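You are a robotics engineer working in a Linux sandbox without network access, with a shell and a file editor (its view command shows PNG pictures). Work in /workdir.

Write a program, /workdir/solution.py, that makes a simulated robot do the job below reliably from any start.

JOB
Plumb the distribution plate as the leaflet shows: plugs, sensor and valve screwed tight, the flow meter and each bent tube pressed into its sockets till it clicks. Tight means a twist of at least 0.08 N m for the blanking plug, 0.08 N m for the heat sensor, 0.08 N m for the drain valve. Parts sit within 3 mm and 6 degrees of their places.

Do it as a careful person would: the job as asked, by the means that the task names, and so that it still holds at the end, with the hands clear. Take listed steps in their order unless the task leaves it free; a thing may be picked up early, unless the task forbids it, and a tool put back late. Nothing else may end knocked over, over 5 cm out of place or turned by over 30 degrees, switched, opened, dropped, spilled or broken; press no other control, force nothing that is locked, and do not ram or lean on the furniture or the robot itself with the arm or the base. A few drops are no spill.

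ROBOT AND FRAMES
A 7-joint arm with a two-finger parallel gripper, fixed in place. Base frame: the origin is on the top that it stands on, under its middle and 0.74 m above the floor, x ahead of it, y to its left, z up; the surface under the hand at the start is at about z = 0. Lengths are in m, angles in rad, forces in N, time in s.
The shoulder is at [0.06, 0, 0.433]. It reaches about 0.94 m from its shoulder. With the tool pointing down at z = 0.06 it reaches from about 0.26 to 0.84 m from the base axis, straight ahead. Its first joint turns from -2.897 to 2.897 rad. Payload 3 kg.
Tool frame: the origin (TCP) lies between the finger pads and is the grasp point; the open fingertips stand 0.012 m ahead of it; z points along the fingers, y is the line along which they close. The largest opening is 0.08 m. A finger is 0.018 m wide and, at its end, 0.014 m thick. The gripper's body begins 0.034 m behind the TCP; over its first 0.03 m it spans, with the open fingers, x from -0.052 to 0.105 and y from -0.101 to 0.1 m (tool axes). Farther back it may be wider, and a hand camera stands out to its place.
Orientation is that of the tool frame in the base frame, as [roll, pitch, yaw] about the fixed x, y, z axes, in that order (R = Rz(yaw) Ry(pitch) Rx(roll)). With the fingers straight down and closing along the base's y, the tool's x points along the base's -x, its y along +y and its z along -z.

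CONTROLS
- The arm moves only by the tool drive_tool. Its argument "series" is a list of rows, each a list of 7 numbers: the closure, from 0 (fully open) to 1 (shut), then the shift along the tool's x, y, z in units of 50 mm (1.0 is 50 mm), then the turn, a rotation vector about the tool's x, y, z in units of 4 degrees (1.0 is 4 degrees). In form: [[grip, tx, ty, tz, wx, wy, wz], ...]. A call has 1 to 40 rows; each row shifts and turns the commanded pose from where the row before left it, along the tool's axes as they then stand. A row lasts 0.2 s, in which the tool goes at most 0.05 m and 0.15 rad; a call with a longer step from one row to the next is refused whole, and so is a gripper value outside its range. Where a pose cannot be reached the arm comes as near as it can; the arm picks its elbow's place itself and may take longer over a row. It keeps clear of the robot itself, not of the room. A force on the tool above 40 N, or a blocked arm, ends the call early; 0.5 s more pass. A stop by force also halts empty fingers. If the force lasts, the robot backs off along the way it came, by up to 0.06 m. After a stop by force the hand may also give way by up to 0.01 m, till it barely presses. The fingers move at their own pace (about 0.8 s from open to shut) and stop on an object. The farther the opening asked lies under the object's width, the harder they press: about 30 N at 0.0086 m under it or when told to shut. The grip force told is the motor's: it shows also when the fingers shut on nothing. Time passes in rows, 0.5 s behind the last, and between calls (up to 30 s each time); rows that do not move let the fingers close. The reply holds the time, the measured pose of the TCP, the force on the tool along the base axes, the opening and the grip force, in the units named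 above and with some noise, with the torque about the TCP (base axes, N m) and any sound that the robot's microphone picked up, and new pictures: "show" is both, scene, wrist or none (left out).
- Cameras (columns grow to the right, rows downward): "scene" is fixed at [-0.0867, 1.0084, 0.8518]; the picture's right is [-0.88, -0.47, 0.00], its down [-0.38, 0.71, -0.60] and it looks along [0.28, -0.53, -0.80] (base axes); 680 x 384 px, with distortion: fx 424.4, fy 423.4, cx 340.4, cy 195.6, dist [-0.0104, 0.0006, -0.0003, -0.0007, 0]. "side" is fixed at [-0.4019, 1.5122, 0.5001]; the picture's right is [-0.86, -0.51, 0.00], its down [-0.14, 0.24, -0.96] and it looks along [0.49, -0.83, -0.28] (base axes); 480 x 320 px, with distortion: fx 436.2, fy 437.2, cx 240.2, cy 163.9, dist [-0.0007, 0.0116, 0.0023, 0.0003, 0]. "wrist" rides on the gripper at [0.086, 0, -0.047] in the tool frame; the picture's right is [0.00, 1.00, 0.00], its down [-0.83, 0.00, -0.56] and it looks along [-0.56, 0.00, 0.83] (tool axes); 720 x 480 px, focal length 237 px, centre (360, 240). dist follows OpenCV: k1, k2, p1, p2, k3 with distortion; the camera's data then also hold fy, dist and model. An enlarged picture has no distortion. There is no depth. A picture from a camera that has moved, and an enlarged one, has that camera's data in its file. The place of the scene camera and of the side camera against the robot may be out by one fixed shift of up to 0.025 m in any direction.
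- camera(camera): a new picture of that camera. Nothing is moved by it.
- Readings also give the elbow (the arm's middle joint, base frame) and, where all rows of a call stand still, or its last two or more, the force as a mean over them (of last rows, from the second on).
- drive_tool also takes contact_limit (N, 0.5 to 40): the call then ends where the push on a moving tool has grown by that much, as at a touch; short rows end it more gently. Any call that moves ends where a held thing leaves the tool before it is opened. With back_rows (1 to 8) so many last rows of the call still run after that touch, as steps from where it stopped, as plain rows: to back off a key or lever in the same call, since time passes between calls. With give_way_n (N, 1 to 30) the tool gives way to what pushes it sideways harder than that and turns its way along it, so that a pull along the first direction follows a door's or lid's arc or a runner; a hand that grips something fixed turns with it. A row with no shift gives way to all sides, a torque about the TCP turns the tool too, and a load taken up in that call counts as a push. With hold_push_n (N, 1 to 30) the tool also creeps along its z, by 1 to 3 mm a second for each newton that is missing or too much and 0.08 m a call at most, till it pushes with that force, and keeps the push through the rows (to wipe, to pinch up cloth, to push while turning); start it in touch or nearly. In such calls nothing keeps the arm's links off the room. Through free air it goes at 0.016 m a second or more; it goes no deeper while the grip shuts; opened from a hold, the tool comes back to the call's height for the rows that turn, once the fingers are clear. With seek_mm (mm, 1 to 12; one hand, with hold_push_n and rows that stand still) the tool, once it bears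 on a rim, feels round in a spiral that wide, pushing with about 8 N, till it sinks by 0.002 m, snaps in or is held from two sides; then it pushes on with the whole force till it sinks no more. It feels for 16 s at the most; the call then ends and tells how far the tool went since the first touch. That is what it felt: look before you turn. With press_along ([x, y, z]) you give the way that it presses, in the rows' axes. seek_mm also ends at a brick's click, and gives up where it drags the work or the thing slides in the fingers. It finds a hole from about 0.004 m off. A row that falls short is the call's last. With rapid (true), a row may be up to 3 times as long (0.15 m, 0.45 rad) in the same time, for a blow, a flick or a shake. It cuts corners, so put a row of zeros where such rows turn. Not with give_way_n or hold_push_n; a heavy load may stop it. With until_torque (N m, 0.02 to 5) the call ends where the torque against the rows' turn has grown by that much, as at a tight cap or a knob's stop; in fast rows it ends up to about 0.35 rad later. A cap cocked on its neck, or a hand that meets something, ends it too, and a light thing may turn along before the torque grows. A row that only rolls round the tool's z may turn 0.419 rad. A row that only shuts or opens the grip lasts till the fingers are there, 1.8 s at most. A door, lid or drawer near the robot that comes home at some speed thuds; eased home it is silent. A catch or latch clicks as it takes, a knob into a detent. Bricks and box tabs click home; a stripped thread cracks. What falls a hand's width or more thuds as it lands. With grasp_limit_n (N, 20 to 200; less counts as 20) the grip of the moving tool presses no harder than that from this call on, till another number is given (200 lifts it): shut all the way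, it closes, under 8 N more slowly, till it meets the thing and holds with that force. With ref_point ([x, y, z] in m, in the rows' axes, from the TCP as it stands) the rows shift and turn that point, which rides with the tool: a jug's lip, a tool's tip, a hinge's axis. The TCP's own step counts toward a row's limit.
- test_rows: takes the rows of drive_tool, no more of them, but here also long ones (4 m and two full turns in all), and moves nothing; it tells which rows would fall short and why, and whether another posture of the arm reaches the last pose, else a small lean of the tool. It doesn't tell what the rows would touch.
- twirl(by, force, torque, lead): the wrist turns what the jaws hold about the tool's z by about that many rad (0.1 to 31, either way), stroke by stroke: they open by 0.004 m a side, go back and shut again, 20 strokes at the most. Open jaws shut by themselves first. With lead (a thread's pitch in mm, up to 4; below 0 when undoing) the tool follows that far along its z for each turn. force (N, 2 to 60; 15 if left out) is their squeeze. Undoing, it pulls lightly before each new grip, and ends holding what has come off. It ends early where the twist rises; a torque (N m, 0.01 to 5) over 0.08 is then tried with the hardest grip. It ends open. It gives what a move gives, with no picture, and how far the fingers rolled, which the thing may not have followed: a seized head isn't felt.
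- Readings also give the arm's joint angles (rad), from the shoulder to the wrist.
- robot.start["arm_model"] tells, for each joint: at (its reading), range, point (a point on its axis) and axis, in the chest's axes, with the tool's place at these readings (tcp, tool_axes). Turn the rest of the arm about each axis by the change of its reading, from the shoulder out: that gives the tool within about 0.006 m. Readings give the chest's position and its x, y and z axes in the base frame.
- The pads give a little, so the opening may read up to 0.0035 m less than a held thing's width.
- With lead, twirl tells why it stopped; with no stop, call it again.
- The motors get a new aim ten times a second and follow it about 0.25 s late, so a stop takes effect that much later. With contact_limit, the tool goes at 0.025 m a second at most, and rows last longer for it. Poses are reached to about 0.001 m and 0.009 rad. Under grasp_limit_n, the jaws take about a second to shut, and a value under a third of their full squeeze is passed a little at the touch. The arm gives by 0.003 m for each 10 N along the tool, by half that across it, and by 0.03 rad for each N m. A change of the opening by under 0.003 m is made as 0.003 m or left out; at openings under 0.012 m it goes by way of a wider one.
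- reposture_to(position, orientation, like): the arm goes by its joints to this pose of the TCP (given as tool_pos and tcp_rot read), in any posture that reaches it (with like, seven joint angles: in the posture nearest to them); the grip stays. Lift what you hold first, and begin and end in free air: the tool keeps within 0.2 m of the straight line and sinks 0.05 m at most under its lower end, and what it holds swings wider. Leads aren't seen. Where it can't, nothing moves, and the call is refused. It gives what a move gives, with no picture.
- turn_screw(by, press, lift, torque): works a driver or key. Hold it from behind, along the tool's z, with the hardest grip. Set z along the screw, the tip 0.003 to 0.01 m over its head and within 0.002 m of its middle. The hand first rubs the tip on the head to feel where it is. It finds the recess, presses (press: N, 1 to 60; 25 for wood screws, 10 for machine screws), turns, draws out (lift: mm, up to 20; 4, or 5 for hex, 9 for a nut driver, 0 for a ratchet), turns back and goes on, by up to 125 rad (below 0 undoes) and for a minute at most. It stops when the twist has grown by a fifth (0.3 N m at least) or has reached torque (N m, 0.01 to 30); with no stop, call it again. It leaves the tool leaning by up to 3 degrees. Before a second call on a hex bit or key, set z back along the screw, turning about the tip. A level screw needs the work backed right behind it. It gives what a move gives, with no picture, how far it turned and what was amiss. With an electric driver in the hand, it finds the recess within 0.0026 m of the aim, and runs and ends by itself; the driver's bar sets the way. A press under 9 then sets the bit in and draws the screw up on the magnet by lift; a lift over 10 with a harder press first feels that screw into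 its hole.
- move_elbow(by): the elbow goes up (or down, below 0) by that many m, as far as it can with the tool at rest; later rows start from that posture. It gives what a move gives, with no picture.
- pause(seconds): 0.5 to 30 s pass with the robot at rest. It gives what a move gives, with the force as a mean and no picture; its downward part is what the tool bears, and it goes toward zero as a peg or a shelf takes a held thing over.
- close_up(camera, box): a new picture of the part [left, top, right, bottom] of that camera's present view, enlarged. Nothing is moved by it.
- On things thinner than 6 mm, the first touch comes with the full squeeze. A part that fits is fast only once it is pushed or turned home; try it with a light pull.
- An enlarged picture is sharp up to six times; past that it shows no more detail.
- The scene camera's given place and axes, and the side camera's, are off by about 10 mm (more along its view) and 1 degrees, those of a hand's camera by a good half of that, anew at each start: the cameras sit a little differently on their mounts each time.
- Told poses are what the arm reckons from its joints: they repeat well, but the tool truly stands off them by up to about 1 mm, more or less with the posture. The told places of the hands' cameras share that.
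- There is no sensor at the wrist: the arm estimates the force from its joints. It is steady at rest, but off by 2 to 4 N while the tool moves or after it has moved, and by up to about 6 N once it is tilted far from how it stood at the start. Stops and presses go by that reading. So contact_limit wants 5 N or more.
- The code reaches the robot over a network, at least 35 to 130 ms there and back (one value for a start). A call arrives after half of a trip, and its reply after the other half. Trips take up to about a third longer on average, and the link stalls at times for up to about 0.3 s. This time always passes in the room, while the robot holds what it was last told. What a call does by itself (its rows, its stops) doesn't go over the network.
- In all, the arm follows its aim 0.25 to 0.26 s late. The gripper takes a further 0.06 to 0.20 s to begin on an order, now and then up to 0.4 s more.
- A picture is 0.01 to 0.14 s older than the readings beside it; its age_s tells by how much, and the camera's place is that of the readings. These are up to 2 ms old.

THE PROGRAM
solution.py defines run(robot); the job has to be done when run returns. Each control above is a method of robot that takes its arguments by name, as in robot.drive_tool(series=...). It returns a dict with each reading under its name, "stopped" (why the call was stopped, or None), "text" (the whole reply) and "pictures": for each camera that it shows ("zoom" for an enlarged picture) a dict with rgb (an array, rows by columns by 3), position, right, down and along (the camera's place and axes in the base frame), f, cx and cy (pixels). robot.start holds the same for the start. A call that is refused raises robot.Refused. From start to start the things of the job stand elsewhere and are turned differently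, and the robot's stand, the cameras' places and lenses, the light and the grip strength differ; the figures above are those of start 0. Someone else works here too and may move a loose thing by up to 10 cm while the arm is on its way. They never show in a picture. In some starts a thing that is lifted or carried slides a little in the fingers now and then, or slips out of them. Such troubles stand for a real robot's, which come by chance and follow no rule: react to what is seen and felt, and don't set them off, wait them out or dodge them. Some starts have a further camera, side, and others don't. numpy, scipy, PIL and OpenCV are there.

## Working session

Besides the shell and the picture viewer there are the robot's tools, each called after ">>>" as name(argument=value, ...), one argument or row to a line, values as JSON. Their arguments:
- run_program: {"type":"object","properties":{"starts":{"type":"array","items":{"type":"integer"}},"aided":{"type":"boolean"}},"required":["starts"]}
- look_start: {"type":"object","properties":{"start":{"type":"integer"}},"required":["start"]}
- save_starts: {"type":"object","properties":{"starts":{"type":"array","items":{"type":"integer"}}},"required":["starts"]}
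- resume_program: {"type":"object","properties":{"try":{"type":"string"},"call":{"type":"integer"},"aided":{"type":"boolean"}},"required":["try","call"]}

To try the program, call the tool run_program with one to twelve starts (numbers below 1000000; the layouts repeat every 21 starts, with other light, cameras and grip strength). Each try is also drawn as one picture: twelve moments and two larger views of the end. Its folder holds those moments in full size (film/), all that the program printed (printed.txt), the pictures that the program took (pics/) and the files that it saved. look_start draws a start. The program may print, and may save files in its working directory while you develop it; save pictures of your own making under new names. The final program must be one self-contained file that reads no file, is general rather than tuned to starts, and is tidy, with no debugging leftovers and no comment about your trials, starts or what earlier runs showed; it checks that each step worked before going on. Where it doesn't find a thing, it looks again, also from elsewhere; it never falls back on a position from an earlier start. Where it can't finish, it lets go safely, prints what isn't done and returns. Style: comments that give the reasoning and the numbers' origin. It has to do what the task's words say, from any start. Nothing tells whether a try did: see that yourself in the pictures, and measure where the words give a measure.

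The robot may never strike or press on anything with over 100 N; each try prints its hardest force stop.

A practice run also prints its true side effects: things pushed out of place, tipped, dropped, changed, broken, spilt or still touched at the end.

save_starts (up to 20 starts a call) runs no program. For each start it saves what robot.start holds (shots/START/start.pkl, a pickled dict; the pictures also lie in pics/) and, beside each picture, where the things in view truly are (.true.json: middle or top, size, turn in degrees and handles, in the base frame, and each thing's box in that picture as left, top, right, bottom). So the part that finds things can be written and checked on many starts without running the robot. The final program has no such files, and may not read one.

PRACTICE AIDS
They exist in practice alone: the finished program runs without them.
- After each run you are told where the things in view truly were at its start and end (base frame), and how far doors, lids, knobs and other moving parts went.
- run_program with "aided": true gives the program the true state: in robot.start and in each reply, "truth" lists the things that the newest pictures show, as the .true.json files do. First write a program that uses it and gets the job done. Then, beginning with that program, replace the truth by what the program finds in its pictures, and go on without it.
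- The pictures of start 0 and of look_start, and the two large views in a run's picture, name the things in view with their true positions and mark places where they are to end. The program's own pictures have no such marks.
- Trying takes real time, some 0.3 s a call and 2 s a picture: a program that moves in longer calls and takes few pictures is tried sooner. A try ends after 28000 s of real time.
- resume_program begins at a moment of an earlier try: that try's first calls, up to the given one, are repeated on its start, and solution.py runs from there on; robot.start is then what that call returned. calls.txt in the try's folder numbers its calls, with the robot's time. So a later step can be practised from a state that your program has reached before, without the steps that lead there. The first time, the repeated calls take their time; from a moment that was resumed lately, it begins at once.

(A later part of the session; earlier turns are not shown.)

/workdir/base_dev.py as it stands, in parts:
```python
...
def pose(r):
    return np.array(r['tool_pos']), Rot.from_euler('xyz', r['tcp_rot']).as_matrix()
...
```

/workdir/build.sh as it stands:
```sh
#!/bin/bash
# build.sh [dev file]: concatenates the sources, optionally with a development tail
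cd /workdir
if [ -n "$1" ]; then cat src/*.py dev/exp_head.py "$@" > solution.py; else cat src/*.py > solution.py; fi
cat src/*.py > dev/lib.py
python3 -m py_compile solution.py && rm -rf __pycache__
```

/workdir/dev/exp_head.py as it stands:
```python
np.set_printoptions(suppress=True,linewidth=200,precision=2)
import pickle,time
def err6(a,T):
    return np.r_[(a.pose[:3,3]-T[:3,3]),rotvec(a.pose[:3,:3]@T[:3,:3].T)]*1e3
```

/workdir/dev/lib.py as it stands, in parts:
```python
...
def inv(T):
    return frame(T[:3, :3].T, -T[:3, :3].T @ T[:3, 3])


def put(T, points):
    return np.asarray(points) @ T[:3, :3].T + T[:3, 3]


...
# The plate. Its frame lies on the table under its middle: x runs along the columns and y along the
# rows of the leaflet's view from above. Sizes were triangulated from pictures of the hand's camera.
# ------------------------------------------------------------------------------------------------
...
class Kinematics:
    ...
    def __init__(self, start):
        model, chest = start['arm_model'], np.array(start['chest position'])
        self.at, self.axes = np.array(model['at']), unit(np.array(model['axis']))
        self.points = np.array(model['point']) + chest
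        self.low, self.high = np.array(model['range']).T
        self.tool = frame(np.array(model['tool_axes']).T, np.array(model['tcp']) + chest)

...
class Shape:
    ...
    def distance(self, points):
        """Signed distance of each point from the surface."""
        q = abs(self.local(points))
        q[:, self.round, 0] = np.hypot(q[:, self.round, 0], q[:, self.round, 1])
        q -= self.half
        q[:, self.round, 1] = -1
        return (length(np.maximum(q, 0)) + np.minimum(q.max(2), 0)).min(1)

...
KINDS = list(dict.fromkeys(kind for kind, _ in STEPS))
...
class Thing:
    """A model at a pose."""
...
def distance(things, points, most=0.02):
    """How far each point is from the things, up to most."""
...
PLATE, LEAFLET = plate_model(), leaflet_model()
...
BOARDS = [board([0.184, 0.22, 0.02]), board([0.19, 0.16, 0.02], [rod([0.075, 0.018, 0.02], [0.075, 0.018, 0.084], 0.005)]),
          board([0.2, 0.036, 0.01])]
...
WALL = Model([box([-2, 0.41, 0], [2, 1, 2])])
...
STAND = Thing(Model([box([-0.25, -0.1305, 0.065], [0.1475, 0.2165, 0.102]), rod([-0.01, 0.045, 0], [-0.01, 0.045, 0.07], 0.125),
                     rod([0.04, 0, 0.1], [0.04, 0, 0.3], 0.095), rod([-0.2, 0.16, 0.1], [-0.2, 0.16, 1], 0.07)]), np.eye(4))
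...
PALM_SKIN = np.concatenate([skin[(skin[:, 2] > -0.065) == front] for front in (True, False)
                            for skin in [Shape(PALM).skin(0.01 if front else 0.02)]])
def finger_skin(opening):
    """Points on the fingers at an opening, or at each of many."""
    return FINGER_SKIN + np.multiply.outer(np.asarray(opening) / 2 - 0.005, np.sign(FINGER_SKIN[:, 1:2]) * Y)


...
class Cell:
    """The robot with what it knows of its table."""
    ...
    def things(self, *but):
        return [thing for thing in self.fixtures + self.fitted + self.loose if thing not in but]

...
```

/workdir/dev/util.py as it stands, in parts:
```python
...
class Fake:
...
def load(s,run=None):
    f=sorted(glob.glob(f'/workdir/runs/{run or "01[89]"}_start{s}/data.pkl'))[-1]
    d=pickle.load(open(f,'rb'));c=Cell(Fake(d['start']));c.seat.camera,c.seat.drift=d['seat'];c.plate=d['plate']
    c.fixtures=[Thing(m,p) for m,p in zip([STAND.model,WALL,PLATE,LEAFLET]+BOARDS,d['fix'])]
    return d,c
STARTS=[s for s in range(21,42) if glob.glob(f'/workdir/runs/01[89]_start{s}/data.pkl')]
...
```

```bash
cd /workdir; cut -c1-170 runs/026_start41/printed.txt | sed -n 60,230p
```

```text
1397 1239   inhand 0.46 shift [-0.49  0.15 -0.24] rot [ 0.12 -0.04 -0.09] err [-0.4  0.5  0.2] tilt 0.3/0
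1397 1239   place [-0.49 -0.19  0.03] [-0.02  0.02  0.03]
1400 1242   steer 0.93 [ 0.49 -0.36 -0.04 -5.1  -3.69  2.37] [ 1.9  0.4 -1.7]
1401 1242   inhand 0.49 shift [-0.55  0.25 -0.3 ] rot [ 0.05 -0.1  -0.14] err [-0.4  0.4 -0.3] tilt 0.4/1
1401 1242   place [-0.37 -0.34  0.03] [0.03 0.   0.05]
1407 1246   steer 0.21 [ 0.06  0.26  0.89 -1.3   1.37  1.01] [ 1.4  1.6 -0.4]
1420 1258   in [ 0.06  0.26  2.09 -1.3   1.37  1.01] [0.3 1.1 1. ]
1433 1267    SOUND ['heard: snap']
1434 1270   push True [-0.6  0.7  6.2] 0.067
1440 1276   place [-0.34 -0.13 -0.04] [ 0.02 -0.    0.07]
1440 1276 SEAT meter -0.3 0.58 err [0.6 1.  0.1] tilt 0.0/0 call 451
1454 1285 inspect blue 0.71 [664.22 268.48  26.99] lean 2 err [-0.8 -0.5 -2.2] tilt 2.4/0
1454 1285 plan blue 0.25 t5/7 hold [-0.  0. 40.] True
1463 1296   hover [0.94 0.9  0.93 0.9 ] [11.94 20.46 10.3  10.28] [ 0.05  0.18 -0.09]
1471 1305 picked call 469 w 12.4
1482 1312   inhand 0.62 shift [0.23 0.19 0.03] rot [-1.42  0.3   0.02] err [-1.  -0.2 -1.6] tilt 1.3/1
1482 1312   place [-0.65 -0.3   0.03] [ 0.14 -0.02  0.02]
1485 1315   steer 0.72 [ 0.22  0.24  0.43  8.18 -0.51 -1.6 ] [ 2.4  0.8 -0.1]
1486 1315   inhand 0.66 shift [0.34 0.27 0.01] rot [-1.26  0.49 -0.  ] err [-0.2 -0.2 -1.1] tilt 0.6/1
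1486 1315   place [-0.68 -0.33  0.2 ] [ 0.17 -0.05  0.05]
1491 1319   steer 0.35 [-0.12 -0.24 -0.1  -1.08  1.32 -0.16] [-0.3  1.9  0.4]
1504 1331   in [-0.22  0.06  2.9  -1.08  1.32 -0.16] [ 1.2 -0.3 -0.5]
1514 1337    SOUND ['heard: snap']
1515 1339   push True [ 5.7 -1.1  4.7] 0.0714
1521 1345   place [-0.74 -0.31  0.06] [0.1  0.01 0.03]
1521 1345 SEAT blue -0.3 0.79 err [ 0.1  0.9 -1.2] tilt 0.0/0 call 499
1534 1356 inspect white 0.61 [354.01 -71.01  27.75] lean 0 err [ 0.  -0.  -2.4] tilt 0.0/0
1534 1356 plan white 0.46 t14/14 hold [10.  0. 40.] True
1540 1364   hover [0.72 0.8  0.94 0.82] [13.72 12.04  9.51  9.98] [ 0.13  0.17 -0.11]
1547 1374 picked call 517 w 12.8
1555 1379   inhand 0.33 shift [0.64 0.14 0.48] rot [-0.37  0.22 -0.09] err [-1.2 -3.1 -2. ] tilt 0.5/2
1555 1379   place [-0.7  -0.28  0.03] [0.1  0.01 0.05]
1559 1382   steer 0.51 [ 0.26 -0.44  0.43  2.67 -2.73 -0.38] [ 1.2  0.6 -2. ]
1560 1382   inhand 0.58 shift [2.08 0.21 1.22] rot [-1.64 -0.42 -0.1 ] err [-1.1 -0.4 -1.6] tilt 1.6/2
1560 1382   place [-0.78 -0.12 -0.11] [0.07 0.01 0.03]
1564 1386   steer 0.32 [ 0.04 -0.21  0.66 -2.21 -0.99  0.53] [ 2.7  3.2 -1.3]
1572 1394   inhand 0.64 shift [2.44 0.23 1.44] rot [-1.83 -0.61 -0.09] err [-1.2 -0.9 -1.5] tilt 0.3/0
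1572 1394   place [-0.63 -0.12 -0.06] [ 0.08 -0.02  0.01]
1575 1398   steer 0.67 [ 0.84  0.16 -0.3  -0.14  5.4  -1.29] [ 2.2  2.5 -0.6]
1578 1401   steer 0.45 [-0.06 -0.34  1.   -1.15  1.4  -2.25] [3.4 1.8 0.4]
1582 1405   steer 1.06 [ 0.94  0.26 -0.2  -0.15 -0.6  -2.23] [1.7 1.  0.5]
1592 1414   inhand 0.66 shift [2.51 0.25 1.51] rot [-1.76 -0.67 -0.07] err [-1.3 -0.2 -1.2] tilt 0.1/0
1592 1414   place [-0.88 -0.13 -0.17] [ 0.1  -0.02  0.02]
1595 1418   steer 0.17 [ 0.16  0.04 -0.04  0.6   0.45 -0.69] [ 1.9  2.9 -1.6]
Trying again: the white tube does not go into its holes.
1606 1429   inhand 0.44 shift [2.56 0.3  1.27] rot [-1.66 -0.67 -0.06] err [-0.7 -0.5 -1.6] tilt 0.6/0
1608 1430    STOP 564 drive_tool stopped in row 6: the force on the tool changed by as much as was asked; the commanded pose now lies on the ro [356.2 351.3  43.1] [1.5, 
1609 1432    STOP 565 drive_tool stopped in row 2: the force on the tool changed by as much as was asked; the commanded pose now lies on the ro [356.2 351.4  43. ] [0.6, 
1612 1438 set down, call 568
1624 1452 inspect white 0.64 [357.   344.71  23.52] lean 0 err [-0.  -0.3 -2.6] tilt 0.0/0
1625 1452 plan white 0.09 t0/0 hold [-0.  0. 40.] True
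1630 1460   hover [0.95 0.68 0.76 0.74] [ 8.75 13.78 22.83 11.69] [-0.07 -0.17 -0.49]
1636 1469 picked call 587 w 12.4
1640 1473   inhand 0.64 shift [0.2  0.14 0.58] rot [ 0.1   0.07 -0.04] err [ 0.1  0.7 -2.7] tilt 0.1/0
1640 1473   place [-0.46 -0.15  0.09] [ 0.06 -0.01 -0.  ]
1642 1476   steer 0.50 [-0.32  0.05 -0.16  0.39  1.04 -3.71] [ 2.7 -0.1 -0.3]
1643 1476   inhand 0.73 shift [0.09 0.25 0.91] rot [-0.05  0.25 -0.06] err [-0.7 -0.5 -2.4] tilt 0.2/0
1643 1476   place [-0.48 -0.42  0.02] [ 0.05 -0.08  0.03]
1646 1480   steer 0.34 [-0.16 -0.49 -0.27  9.26  1.71  2.52] [ 1.5  1.  -0.4]
1655 1492   in [ 0.04 -0.39  2.13  9.26  1.72  4.52] [ 1.  -0.5  1.2]
1664 1501    SOUND ['heard: snap']
1665 1503   push True [-1.2  0.7  6. ] 0.0705
1670 1509   place [-0.46 -0.31  0.18] [ 0.05 -0.04  0.01]
1670 1509 SEAT white 0.4 0.80 err [ 0.1  0.7 -2.3] tilt 0.0/0 call 620
1683 1522 inspect red 0.70 [ 516.79 -207.88   23.53] lean 0 err [-0.2  0.1 -1.6] tilt 0.0/0
1684 1522 plan red 0.83 t0/0 hold [25.  0. 23.] True
1689 1529   hover [0.82 0.86 0.84 0.86] [10.89 20.22 12.66 12.84] [ 0.14  0.08 -0.26]
1691 1531    STOP 636 drive_tool stopped in row 12: the force on the tool changed by as much as was asked; the commanded pose now lies on the r [ 498.  -184.3   39.2] [2.
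1693 1535    STOP 638 drive_tool stopped in row 3: the force on the tool changed by as much as was asked; the commanded pose now lies on the ro [ 497.  -184.4   36.5] [0.
1694 1536    STOP 639 drive_tool stopped in row 3: the force on the tool changed by as much as was asked; the commanded pose now lies on the ro [ 497.5 -185.    36.7] [0.
1697 1541 picked call 641 w 13.0
1704 1546   inhand 0.35 shift [-0.05  0.13  0.03] rot [-0.51  0.03 -0.  ] err [-0.4  1.4  3. ] tilt 0.3/2
1704 1546   place [-0.53  0.03  0.01] [0.02 0.   0.03]
1707 1550   steer 0.44 [-0.55 -0.01  0.39  2.73 -2.87 -5.24] [ 2.6  1.2 -0.7]
1708 1550   inhand 0.36 shift [ 0.02  0.2  -0.05] rot [-0.34  0.12 -0.01] err [-0.5  1.   3.7] tilt 0.1/2
1708 1550   place [-0.71  0.13  0.14] [0.04 0.01 0.04]
1711 1554   steer 0.24 [-0.1   0.01  0.51  2.43 -1.86  2.76] [1.9 0.9 1. ]
1726 1569   in [0.3  0.21 4.21 7.07 0.87 0.78] [-6.  -1.3 13.1]
1729 1570    SOUND ['heard: snap']
1730 1573   push True [-0.4  1.3  6.7] 0.0644
1735 1578   place [-0.35 -0.04  0.04] [ 0.02 -0.01  0.03]
1735 1578 SEAT red -0.1 0.78 err [ 0.5  1.1 -1.3] tilt 0.0/0 call 670
1752 1591 inspect green 0.77 [731.17 337.79  37.64] lean 0 err [-2.8  1.8 -2.5] tilt 0.0/0
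1753 1591 plan green 0.20 t0/0 hold [30. -0. 62.] True
1760 1601   hover [0.9  0.87 0.91 0.89] [14.27 26.32 21.96 11.43] [0.6  0.46 0.03]
1769 1610 picked call 688 w 12.4
1777 1616   inhand 0.74 shift [-0.25  0.18 -0.12] rot [ 0.23 -0.36 -0.01] err [-0.4 -1.7 -2.7] tilt 0.4/0
1777 1616   place [-0.54  0.02 -0.16] [ 0.08  0.01 -0.01]
1781 1619   steer 0.45 [-0.19  0.35  0.03 -6.07 -0.7   2.95] [ 2.1  2.5 -1.7]
1782 1619   inhand 0.77 shift [-0.22  0.29 -0.17] rot [ 0.45 -0.39 -0.02] err [-0.7 -1.1 -2.9] tilt 0.4/1
1782 1619   place [-0.69 -0.24 -0.14] [ 0.07 -0.03 -0.02]
1786 1623   steer 0.52 [ 0.19  0.02  0.57 -1.38  3.65 -4.8 ] [ 0.6  0.7 -0.5]
1789 1627   steer 0.97 [ 0.09  0.12 -0.23 -6.32 -3.94 -4.73] [ 3.   1.8 -0.6]
1793 1630   steer 0.54 [-0.21 -0.38 -0.03  3.98 -1.26  4.22] [ 0.6  1.3 -1.6]
1805 1642   in [ 0.19 -0.28  2.57  3.98 -1.26  4.22] [ 3.  -0.8  1.7]
1819 1652    SOUND ['heard: snap']
1820 1654   push True [ 0.9 -0.3  8.3] 0.0927
1825 1660   place [-0.57 -0.16 -0.1 ] [ 0.05 -0.02  0.  ]
1825 1660 SEAT green -0.4 0.83 err [ 0.1 -1.3 -2.3] tilt 0.0/0 call 727
1838 1670 inspect gold 0.69 [692.03 309.48  37.24] lean 0 err [-2.   1.5 -3.9] tilt 0.1/0
1838 1670 plan gold 0.10 t0/0 hold [ 0. -0. 62.] True
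1844 1678   hover [0.76 0.83 0.81 0.77] [12.32 23.26 22.8  10.17] [0.3  0.2  0.17]
1851 1688 picked call 744 w 12.8
1860 1694   inhand 0.77 shift [-0.48  0.18 -0.15] rot [ 2.28  0.65 -0.07] err [-0.7 -0.7 -2.2] tilt 2.6/2
1860 1694   place [-0.62 -0.14 -0.03] [ 0.03 -0.07  0.1 ]
1863 1697   steer 0.79 [ 0.67  0.37 -0.47 -2.58 -0.19  1.5 ] [ 2.3  0.9 -0.9]
1864 1697   inhand 0.78 shift [-0.57  0.29 -0.19] rot [ 2.19  0.73 -0.09] err [-0.3 -0.7 -3.2] tilt 0.3/0
1865 1697   place [-0.47 -0.3  -0.04] [ 0.01 -0.04  0.05]
1868 1701   steer 0.55 [ 0.06  0.06  0.19  2.51 -3.9   4.  ] [ 0.4  0.9 -2.7]
1871 1705   steer 0.60 [-0.14 -0.04  0.19 -5.1   1.77 -4.95] [ 1.1  2.  -1.6]
1874 1708   steer 0.44 [-0.14  0.16 -0.21  2.5  -3.91 -5.  ] [ 2.4  1.4 -2.2]
1883 1719   in [-0.04 -0.24  2.79  2.5  -3.91 -5.  ] [-1.  -1.5  1.5]
1892 1727    SOUND ['heard: snap']
1893 1730   push True [-2.3  1.3  3.2] 0.0935
1898 1736   place [-0.44 -0.07 -0.02] [ 0.01 -0.1   0.11]
1898 1736 SEAT gold -0.1 0.89 err [-0.2 -0.7 -2.2] tilt 0.0/0 call 781
1912 1746 inspect silver 0.59 [766.55 371.56  48.6 ] lean 0 err [-0.5  2.6 -3.6] tilt 0.1/0
1912 1746 plan silver 0.21 t0/0 hold [40. -0. 84.] True
1917 1753   hover [0.54 0.75 0.82 0.77] [18.98 30.79 13.62 12.16] [ 0.07 -0.17  0.22]
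1925 1763 picked call 796 w 12.8
1934 1772   inhand 0.76 shift [ 0.16  0.17 -0.53] rot [ 0.4  -0.11 -0.03] err [ 1.1 -0.1 -2.2] tilt 0.4/0
1935 1772   place [-0.11 -0.38 -0.02] [0.04 0.03 0.01]
1938 1775   steer 0.68 [ 0.46 -0.02  0.65 -4.05  0.37 -2.8 ] [ 1.7  0.  -2.2]
1939 1775   inhand 0.75 shift [ 0.25  0.24 -0.86] rot [ 0.36 -0.07 -0.06] err [ 1.7 -0.3 -1.6] tilt 0.3/0
1939 1775   place [ 0.13 -0.46  0.05] [0.09 0.02 0.01]
1943 1779   steer 0.66 [ 0.02  0.38  0.1  -0.72  1.54  6.61] [ 3.9  2.2 -2.1]
1947 1783   steer 1.01 [ 0.02  0.18 -0.3   7.89 -4.9  -0.37] [ 3.5  3.1 -1.8]
1950 1786   steer 0.68 [ 0.12 -0.22  0.5  -3.85  1.94 -2.39] [ 3.1  1.4 -3. ]
1961 1798   in [ 0.22 -0.12  2.2  -3.85  1.94 -2.39] [-2.2  0.1  2.1]
1969 1807    SOUND ['heard: snap']
1970 1809   push True [-3.4  0.2  4.5] 0.1149
1975 1815   place [-0.14 -0.26  0.03] [0.08 0.03 0.04]
1975 1815 SEAT silver 0.2 0.85 err [ 1.2  0.3 -2.2] tilt 0.0/0 call 834
1988 1824 inspect orange 0.73 [ 305.26 -153.02   51.9 ] lean 0 err [ 0.6  2.  -0.4] tilt 0.0/0
1989 1824 plan orange 0.31 t0/0 hold [-56.   0.  63.] True
1996 1834   hover [0.82 0.82 0.88 0.84] [24.13 27.26 22.3  23.98] [-0.43 -0.   -1.03]
2003 1843 picked call 851 w 13.3
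2012 1848   inhand 0.70 shift [ 0.53  0.2  -0.03] rot [ 0.37  0.11 -0.43] err [ 0.   2.2 -1.4] tilt 0.3/1
2013 1848   place [-0.48 -0.01 -0.1 ] [-0.    0.01  0.02]
2016 1851   steer 0.51 [-0.1  -0.25 -0.78 -0.44  4.96 -4.37] [0.2 0.8 0.3]
2017 1851   inhand 0.71 shift [0.4  0.26 0.12] rot [ 0.25  0.14 -0.67] err [ 0.   1.8 -2.1] tilt 0.5/1
2018 1851   place [-0.39 -0.43 -0.16] [0.01 0.   0.01]
2022 1855   steer 0.48 [-0.71 -0.1  -0.35  3.2  -4.5   1.83] [1.8 1.7 0.1]
2026 1859   steer 0.85 [ 0.19 -0.6   0.65  2.09 -6.16  1.82] [ 1.6 -2.7  0. ]
2030 1863   steer 0.96 [-0.01  0.4   0.25  3.19 -0.9  -3.16] [ 1.9  1.2 -0.4]
2046 1875   in [ 0.09  0.1   2.45  3.19 -0.9  -3.16] [-1.2 -0.7  0.2]
2077 1891   push False [ 0.1  1.4 10.5] 0.0938
Trying again: the orange tube did not click.
2104 1907 inspect orange 0.76 [559.01 200.71  75.73] lean 0 err [-0.6  1.7 -1.6] tilt 0.1/0
2104 1907 plan orange 0.06 t0/0 hold [11. 22. 84.] True
2117 1920   hover [0.91 0.85 0.87 0.8 ] [21.26 26.23 23.62 23.02] [-0.02  0.03  0.25]
2128 1929 picked call 909 w 12.4
2131 1930   inhand 0.77 shift [-0.01  0.27  0.06] rot [-0.33 -0.39  0.03] err [-0.2  1.9 -1.2] tilt 0.4/0
2131 1930   place [-0.01 -0.09 -0.21] [-0.03  0.02  0.04]
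2136 1934   steer 1.15 [-0.5  -0.47 -0.3   0.73  5.72 -2.17] [ 1.4  1.8 -0.6]
2137 1934   inhand 0.69 shift [ 0.03  0.41 -0.01] rot [-0.1 -0.4  0. ] err [ 0.   2.3 -1.2] tilt 0.6/1
2137 1934   place [-0.16  0.13 -0.16] [-0.03 -0.02  0.05]
2142 1938   steer 0.36 [ 0.09  0.04 -0.37 -0.86 -2.3  -1.91] [ 0.6  1.7 -0.5]
2154 1950   in [-0.31 -0.06  2.03 -0.86 -2.3  -1.91] [ 1.7 -0.6  0.1]
2168 1961    SOUND ['heard: snap']
2169 1963   push True [-1.1 -1.1  7.2] 0.115
2175 1969   place [ 0.1  -0.05 -0.16] [-0.04 -0.01  0.03]
2175 1969 SEAT orange -0.3 0.81 err [-0.2  1.8 -1.2] tilt 0.0/0 call 943
```

```bash
cd /workdir; sed -n 20,112p src/50_find.py; sed -n '/^def climb/,/^def signature/p' src/50_find.py; sed -n '/^def find_kind/,$p' src/50_find.py; sed -n '136,146p;634,642p' runs/026_start41/calls.txt | cut -c1-220
```

```text
def colour_support(views, points, colour):
    """For each row of points, the share of its sightings that show the colour."""
    total = count = 0
    for view in views:
        uv = view.pixels(points)
        inside = view.shows(uv)
        total = total + (likeness(sample(view.tones, uv, cv2.INTER_NEAREST), colour) * inside).mean(1)
        count = count + inside.mean(1)
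    return total / (count + 0.2)


def edge_support(view, poses, outline):
    """For each pose, the edge strength under its points, and the share of them within the picture.

    outline holds the points, then as many tangents; one set for each pose or one for all.
    """
    seen = (inv(view.pose) @ poses).astype(np.float32)
    points, tangents = np.split(outline @ seen[:, :3, :3].transpose(0, 2, 1), 2, axis=1)
    points = points + seen[:, None, :3, 3]
    flat = points[..., :2] / np.maximum(points[..., 2:], 0.01)
    field, inside = sample_edges(view.soft_edges, flat * view.f + view.centre.astype(np.float32))
    along = doubled(tangents[..., :2] - flat * tangents[..., 2:])
    return -(field * along).sum(2).mean(1), inside.mean(1)


CHANCE = 0.15       # the edge strength that a contour finds in clutter once it is fitted


def rough_score(kind, poses, views):
    """Edges under the contour times the colour within, over the views that show each pose."""
    directions, contours, worth = kind.looks
    middles = poses[:, :3, :3] @ kind.middle + poses[:, :3, 3]
    total, count = np.zeros((2, len(poses)))
    for view in views:
        shown = np.flatnonzero(view.shows(view.pixels(middles), -30))
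        if len(shown):
            toward = np.einsum('nij,ni->nj', poses[shown, :3, :3], view.eye - middles[shown])
            look = (toward @ directions.T).argmax(1)
            strength, share = edge_support(view, poses[shown], contours[look])
            total[shown] += (strength - CHANCE * share) * np.sqrt(worth[look] / worth.mean())
            count[shown] += share
    return (CHANCE + total / (count + 0.7)) * (0.2 + 0.8 * colour_support(views, carry(poses, kind.marks), kind.colour))


def restful(kind, poses, known):
    """From 1 for poses in which a part can rest, down to 0.5 for those that float, topple or pierce something."""
    skin = carry(poses, kind.skin)
    gap = clearance(known, skin)
    in_hole = (poses[:, 2, 2:3] > 0.98) & (kind.skin[:, 2] < 0.021) & (skin[..., 2] > 0.001)
    pierce = np.where(in_hole, 0, -gap).max(1) - 0.002
    # On every side of its weight, some point of it has to touch something.
    sides = np.array([rot(Z * k * np.pi / 6)[0] for k in range(12)])
    out = (skin - skin.mean(1, keepdims=True)) @ sides.T - 3 * np.maximum(gap - 0.002, 0)[..., None]
    topple = -out.max(1).min(1)
    return 0.5 + 0.5 * np.exp(-(np.maximum(pierce, 0) / 0.003) ** 2 - (np.maximum(topple, 0) / 0.005) ** 2)


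def find_board(model, views, plate):
    """A rack: the place where wood fills its outline and ends there."""
    xs, ys = np.arange(-0.5, 0.5, 0.002), np.arange(-0.3, 0.3, 0.002)
    half = model.shape.half[0]
    wood, count = sum(view.overhead(np.dstack([likeness(view.tones, 'wood'), np.ones(view.size[::-1], np.float32)]),
                                    plate, xs, ys, 2 * half[2]) for view in views).transpose(2, 0, 1)
    size = np.round(half[:2] * 2 / 0.002).astype(int)
    inner, outer = (cv2.boxFilter(wood / (count + 0.1), -1, tuple((size + more).tolist()), normalize=False) for more in (0, 12))
    score = inner / size.prod() - 2 * (outer - inner) / ((size + 12).prod() - size.prod())
    _, best, _, (i, j) = cv2.minMaxLoc(score)
    sigma = np.array([0.004, 0.004, 1e-4, 1e-4, 1e-4, 0.01])
    pose, found, seen = fit_outline(model, shifted(plate, plate[:3, :3] @ [xs[i], ys[j], 0]), views, screen([]), sigma, 0.003)
    if best < 0.25 or found.sum() < 0.3 * seen.sum():
        raise Trouble('a rack does not show clearly')
    return Thing(model, pose)


def find_leaflet(views, plate):
    """The leaflet behind the plate: its level lines tell its distance and turn, its upright ones the rest."""
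    def best(poses, rows):
        outline = np.r_[rows[::4, :3], rows[::4, 3:6]].astype(np.float32)
        strength, share = np.concatenate([np.sum([edge_support(view, some, outline) for view in views], 0)
                                          for some in batches(poses, 500)], 1)
        return poses[np.argsort(-strength / (share + 1))]

    level = abs(LEAFLET.outline[:, 3]) > 0.5
    rough = best(np.array([plate @ frame(rot(Z * yaw), Y * y) for y in np.arange(0.11, 0.33, 0.0015)
                           for yaw in np.arange(-20, 20.1, 0.7) * DEG]), LEAFLET.outline[level & (LEAFLET.outline[:, 0] ** 2 < 0.03)])
    pose = best(np.array([T @ frame(p=X * x) for T in rough[:20] for x in np.arange(-0.2, 0.2, 0.002)]), LEAFLET.outline)[0]
    pose, found, seen = fit_outline(LEAFLET, pose, views, screen([]), np.array([0.004, 0.004, 1e-4, 0.005, 1e-4, 0.02]))
    if found.sum() < 0.25 * seen.sum():
        raise Trouble('the leaflet does not show clearly')
    return Thing(LEAFLET, pose)

def climb(kind, poses, views, rounds=7):
    """Lets each pose wander to a better score, in ever smaller random steps."""
    chance = np.random.default_rng(0)
    swing_size = min(0.25, 0.005 / kind.size)
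    for size in np.geomspace(1, 0.3, rounds):
        steps = chance.normal(size=(len(poses), 16, 6)) * (chance.random((len(poses), 16, 6)) < 0.5)
        steps[:, 0] = 0
        turn = Rotation.from_rotvec(steps[..., 3:].reshape(-1, 3) * swing_size * size).as_matrix()
        moves = np.tile(np.eye(4), (len(turn), 1, 1))
        moves[:, :3, :3] = turn
        moves[:, :3, 3] = steps[..., :3].reshape(-1, 3) * 0.002 * size + kind.middle - turn @ kind.middle
        tries = poses[:, None] @ moves.reshape(-1, 16, 4, 4)
        scores = rough_score(kind, tries.reshape(-1, 4, 4), views).reshape(-1, 16)
        poses = tries[np.arange(len(poses)), scores.argmax(1)]
    return poses, scores.max(1)


def signature(kind, poses):
def find_kind(kind, count, bars, views, known, slopes=(0,)):
    """Poses for a sort of part, at places that differ, as rows of score and pose."""
    points, directions, strength = (column[clearance(known, bars[0]) > 0.003] for column in bars)
    if len(points) == 0:
        return []
    tint = colour_support(views, points[:, None] + (Z * 0.008 if kind is SENSOR else 0), kind.colour)
    seeds = spread_out(points, np.argsort(-strength * (0.1 + tint)), 0.005,
                       (100 * count if kind.screwed else 60) // int(np.sqrt(len(slopes))))
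    poses = guesses(kind, points[seeds], directions[seeds], slopes)
    if len(poses) == 0:
        return []
    scores = np.concatenate([rough_score(kind, some, views) for some in batches(poses, 2000)])
    poses = poses[np.argsort(-scores)[:6000]].astype(float)
    poses = poses[spread_out(signature(kind, poses), np.arange(len(poses)), 0.004, 400)]
    scores = rough_score(kind, poses, views) * restful(kind, poses, known)
    poses, scores = climb(kind, poses[spread_out(signature(kind, poses), np.argsort(-scores), 0.006, 60)], views)
    scores *= restful(kind, poses, known)
    found = best_first(judge(kind, poses[i], views, known)
                       for i in spread_out(signature(kind, poses), np.argsort(-scores), 0.005, 2 + 4 * count))
    # A fit may have settled on one side's edges only; a wider reach sets that right.
    found = best_first(found + [judge(kind, pose, views, known, 0.003) for _, pose in found[:2]])
    places = np.array([put(pose, kind.middle) for _, pose in found])
    return [found[i] for i in spread_out(places, np.arange(len(found)), 0.012 if kind.screwed else 0.02, len(found))]
136 345.8 s drive_tool
137 347.0 s drive_tool
138 348.2 s drive_tool
139 349.4 s drive_tool
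140 350.6 s drive_tool
141 351.8 s drive_tool
142 353.0 s drive_tool
143 359.1 s twirl
144 361.6 s drive_tool
145 368.4 s twirl
146 370.9 s drive_tool
634 1530.1 s test_rows
635 1531.0 s drive_tool
636 1534.1 s drive_tool
637 1535.3 s drive_tool
638 1536.5 s drive_tool
639 1537.7 s drive_tool
640 1538.7 s drive_tool
641 1541.7 s drive_tool
642 1542.7 s test_rows
```

```bash
cd /workdir; ./build.sh; cat > dev/x1.py <<'E'
from util import *
for s in STARTS:
    d,c=load(s);st=pickle.load(open(f'/workdir/shots/{s}/start.pkl','rb')) if glob.glob(f'/workdir/shots/{s}/start.pkl') else pickle.load(open(f'/workdir/shots/{s-21}/start.pkl','rb'))
    p=st['pictures'];print(s,'scene',put(inv(c.plate),np.array(p['scene']['position'])),'f %.0f'%p['scene']['f'],p['scene']['rgb'].shape[:2],'side' ,put(inv(c.plate),np.array(p['side']['position'])) if 'side' in p else None,'robot',put(inv(c.plate),np.zeros(3))[:2], np.array(p['scene'].get('dist',[0]))[:2]*100)
d=pickle.load(open('/workdir/runs/026_start41/k0620_cell.pkl','rb'))
K={k.name:k for k in KINDS}
c=Cell(Fake(d['start']));c.plate=d['plate'];c.fixtures=[STAND]+[Thing(m,p) for m,p in zip([WALL,PLATE,LEAFLET]+BOARDS,d['fix'][1:])]
c.loose=[Thing(K[n],p) for n,p in d['loose']];c.fitted=[Thing(K[n],p) for n,p in d['fitted']]
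h=pickle.load(open(sorted(glob.glob('/workdir/runs/026_start41/k064*_hand.pkl'))[0],'rb'))
part=[t for t in c.loose if t.model.colour=='red'][0]
hand=part.pose@h['grip'][0];print(hand[:3]*[1,1,1,1e3]);hand[:3,3]=[.497,-.1844,.0365]
for t,n in zip(c.things(),['stand','wall','plate','leaflet','b0','b1','b2']+[t.model.name for t in c.fitted+c.loose]):
    a=distance([t],put(hand,PALM_SKIN),.05);b=distance([t],put(hand,finger_skin(.0215)),.05)
    if min(a.min(),b.min())<.05: print(n,a.min()*1e3,PALM_SKIN[a.argmin()]*1e3,put(inv(t.pose),put(hand,PALM_SKIN[a.argmin()]))*1e3,b.min()*1e3)
print(put(inv(c.plate),c.fixtures[3].pose[:3,3]))
print([t for t in h['truth'] if 'leaf' in t['name']])
E
cd dev; python3 x1.py
```

```text
21 scene [-0.47 -0.29  0.93] f 351 (384, 680) side [-1.09 -0.49  0.65] robot [ 0.46 -0.27] [-1.04  0.06]
22 scene [-0.78 -0.32  0.7 ] f 446 (384, 680) side [-1.06 -0.8   0.52] robot [ 0.46 -0.27] [-1.04  0.06]
23 scene [-0.48 -0.45  0.91] f 421 (384, 680) side [-0.85 -0.37  0.44] robot [ 0.46 -0.27] [-1.04  0.06]
24 scene [-0.6  -0.43  0.79] f 391 (384, 680) side [-1.01 -0.77  0.51] robot [ 0.45 -0.27] [-1.04  0.06]
25 scene [0.53 0.05 0.83] f 388 (384, 680) side [-0.83 -0.28  0.47] robot [ 0.35 -0.27] [-1.04  0.06]
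26 scene [-0.81 -0.62  1.02] f 515 (384, 680) side [-0.81 -0.52  0.36] robot [ 0.46 -0.27] [-1.04  0.06]
27 scene [-0.54 -0.48  0.82] f 471 (384, 680) side [-0.9  -0.2   0.45] robot [ 0.46 -0.27] [-1.04  0.06]
28 scene [-0.54 -0.56  0.81] f 515 (384, 680) side [-0.88 -0.33  0.39] robot [ 0.35 -0.27] [-1.04  0.06]
29 scene [-0.65 -0.23  0.8 ] f 360 (384, 680) side [-0.9  -0.8   0.68] robot [ 0.45 -0.27] [-1.04  0.06]
30 scene [-0.63 -0.41  0.81] f 416 (384, 680) side [-0.89  0.09  0.42] robot [ 0.46 -0.27] [-1.04  0.06]
31 scene [-0.56 -0.39  0.89] f 395 (384, 680) side [-0.65 -0.75  0.43] robot [ 0.46 -0.27] [-1.04  0.06]
32 scene [-0.54 -0.69  0.72] f 515 (384, 680) side [-0.92 -0.31  0.39] robot [ 0.4  -0.22] [-1.04  0.06]
33 scene [-0.62 -0.56  0.66] f 483 (384, 680) side [0.86 0.07 0.32] robot [ 0.4  -0.27] [-1.04  0.06]
35 scene [-0.63 -0.47  0.83] f 443 (384, 680) side [-1.21 -0.41  0.62] robot [ 0.46 -0.27] [-1.04  0.06]
36 scene [-0.56 -0.55  0.71] f 426 (384, 680) side [-1.29 -0.87  0.85] robot [ 0.46 -0.27] [-1.04  0.06]
37 scene [-0.7  -0.55  0.69] f 488 (384, 680) side [-0.96  0.02  0.41] robot [ 0.46 -0.27] [-1.04  0.06]
38 scene [-0.66 -0.5   0.63] f 466 (384, 680) side [0.81 0.18 0.41] robot [ 0.46 -0.27] [-1.04  0.06]
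39 scene [-0.68 -0.53  0.65] f 475 (384, 680) side [-0.91 -0.02  0.37] robot [ 0.46 -0.27] [-1.04  0.06]
40 scene [-0.6  -0.56  0.74] f 468 (384, 680) side [-1.21 -0.37  0.55] robot [ 0.45 -0.27] [-1.04  0.06]
41 scene [-0.63 -0.35  0.81] f 392 (384, 680) side [0.86 0.06 0.5 ] robot [ 0.45 -0.27] [-1.04  0.06]
[[   0.74   -0.68   -0.01  537.67]
 [  -0.68   -0.74   -0.01 -231.04]
 [  -0.      0.01   -1.     31.93]]
leaflet 5.836703491024914 [112.75 -14.   -61.98] [215.84 113.32  97.97] 3.116657363093092
red tube 23.560962214543732 [ 20.     4.86 -34.  ] [-10.45  -2.84  70.36] 3.3825822929443
[-0.    0.21  0.  ]
[{'name': 'leaflet', 'centre': [0.728, -0.085, 0.133], 'size': [0.42, 0.193, 0.265], 'yaw': -135.0, 'tilt': 0, 'foot_top_z': [0.0, 0.265]}]
```

```bash
cd /workdir; cat > dev/x1.py <<'E'
from util import *
d=pickle.load(open('/workdir/runs/026_start41/k0620_cell.pkl','rb'))
K={k.name:k for k in KINDS}
c=Cell(Fake(d['start']));c.plate=d['plate'];c.fixtures=[STAND]+[Thing(m,p) for m,p in zip([WALL,PLATE,LEAFLET]+BOARDS,d['fix'][1:])]
c.loose=[Thing(K[n],p) for n,p in d['loose']];c.fitted=[Thing(K[n],p) for n,p in d['fitted']]
h=pickle.load(open(sorted(glob.glob('/workdir/runs/026_start41/k064*_hand.pkl'))[0],'rb'))
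part=[t for t in c.loose if t.model.colour=='red'][0]
hand=part.pose@part.model.turns[1]@h['grip'][0];print(hand[:3]*[1,1,1,1e3]);hand[:3,3]=[.497,-.1844,.0365]
for t,n in zip(c.things(),['stand','wall','plate','leaflet','b0','b1','b2']+[t.model.name for t in c.fitted+c.loose]):
    a=distance([t],put(hand,PALM_SKIN),.05);b=distance([t],put(hand,finger_skin(.0215)),.05)
    if min(a.min(),b.min())<.05: print(n,a.min()*1e3,PALM_SKIN[a.argmin()]*1e3,put(inv(t.pose),put(hand,PALM_SKIN[a.argmin()]))*1e3,b.min()*1e3)
print(put(inv(c.plate),c.fixtures[3].pose[:3,3]), c.fixtures[3].pose[:3])
print([t for t in h['truth'] if 'leaf' in t['name'] or 'red' in t['name']])
E
cd dev; python3 x1.py; grep -h "STOP 63" ../runs/026_start41/printed.txt | cut -c150-; ls ../runs/026_start41/o063*
```

```text
[[  -0.74    0.68   -0.01  496.83]
 [   0.68    0.74   -0.01 -184.5 ]
 [   0.     -0.01   -1.     32.04]]
leaflet 6.198464896414707 [-53.   16.  -61.8] [216.2   53.55  97.81] 3.116657363093092
red tube 23.56096221454373 [-20.    -4.86 -34.  ] [-10.45  -2.84  70.36] 3.3825822929443
orange tube 49.77616199424661 [103.01 -14.   -47.64] [-92.63 -40.98  81.49] 50.0
[-0.    0.21  0.  ] [[-0.71  0.71  0.    0.66]
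 [-0.71 -0.71 -0.   -0.02]
 [ 0.   -0.    1.    0.  ]]
[{'name': 'red bent tube', 'centre': [0.637, 0.148, 0.083], 'size': [0.068, 0.014, 0.049], 'yaw': 44.0, 'tilt': 2, 'foot_top_z': [0.058, 0.108]}, {'name': 'leaflet', 'centre': [0.728, -0.085, 0.133], 'size': [0.42, 0.193, 0.265], 'yaw': -135.0, 'tilt': 0, 'foot_top_z': [0.0, 0.265]}]
.  -184.3   39.2] [2.1, 2.5, 2.0]
.  -184.4   36.5] [0.2, 1.7, 2.7]
.5 -185.    36.7] [0.5, 2.7, 1.2]
../runs/026_start41/o0633_hover.jpg
```

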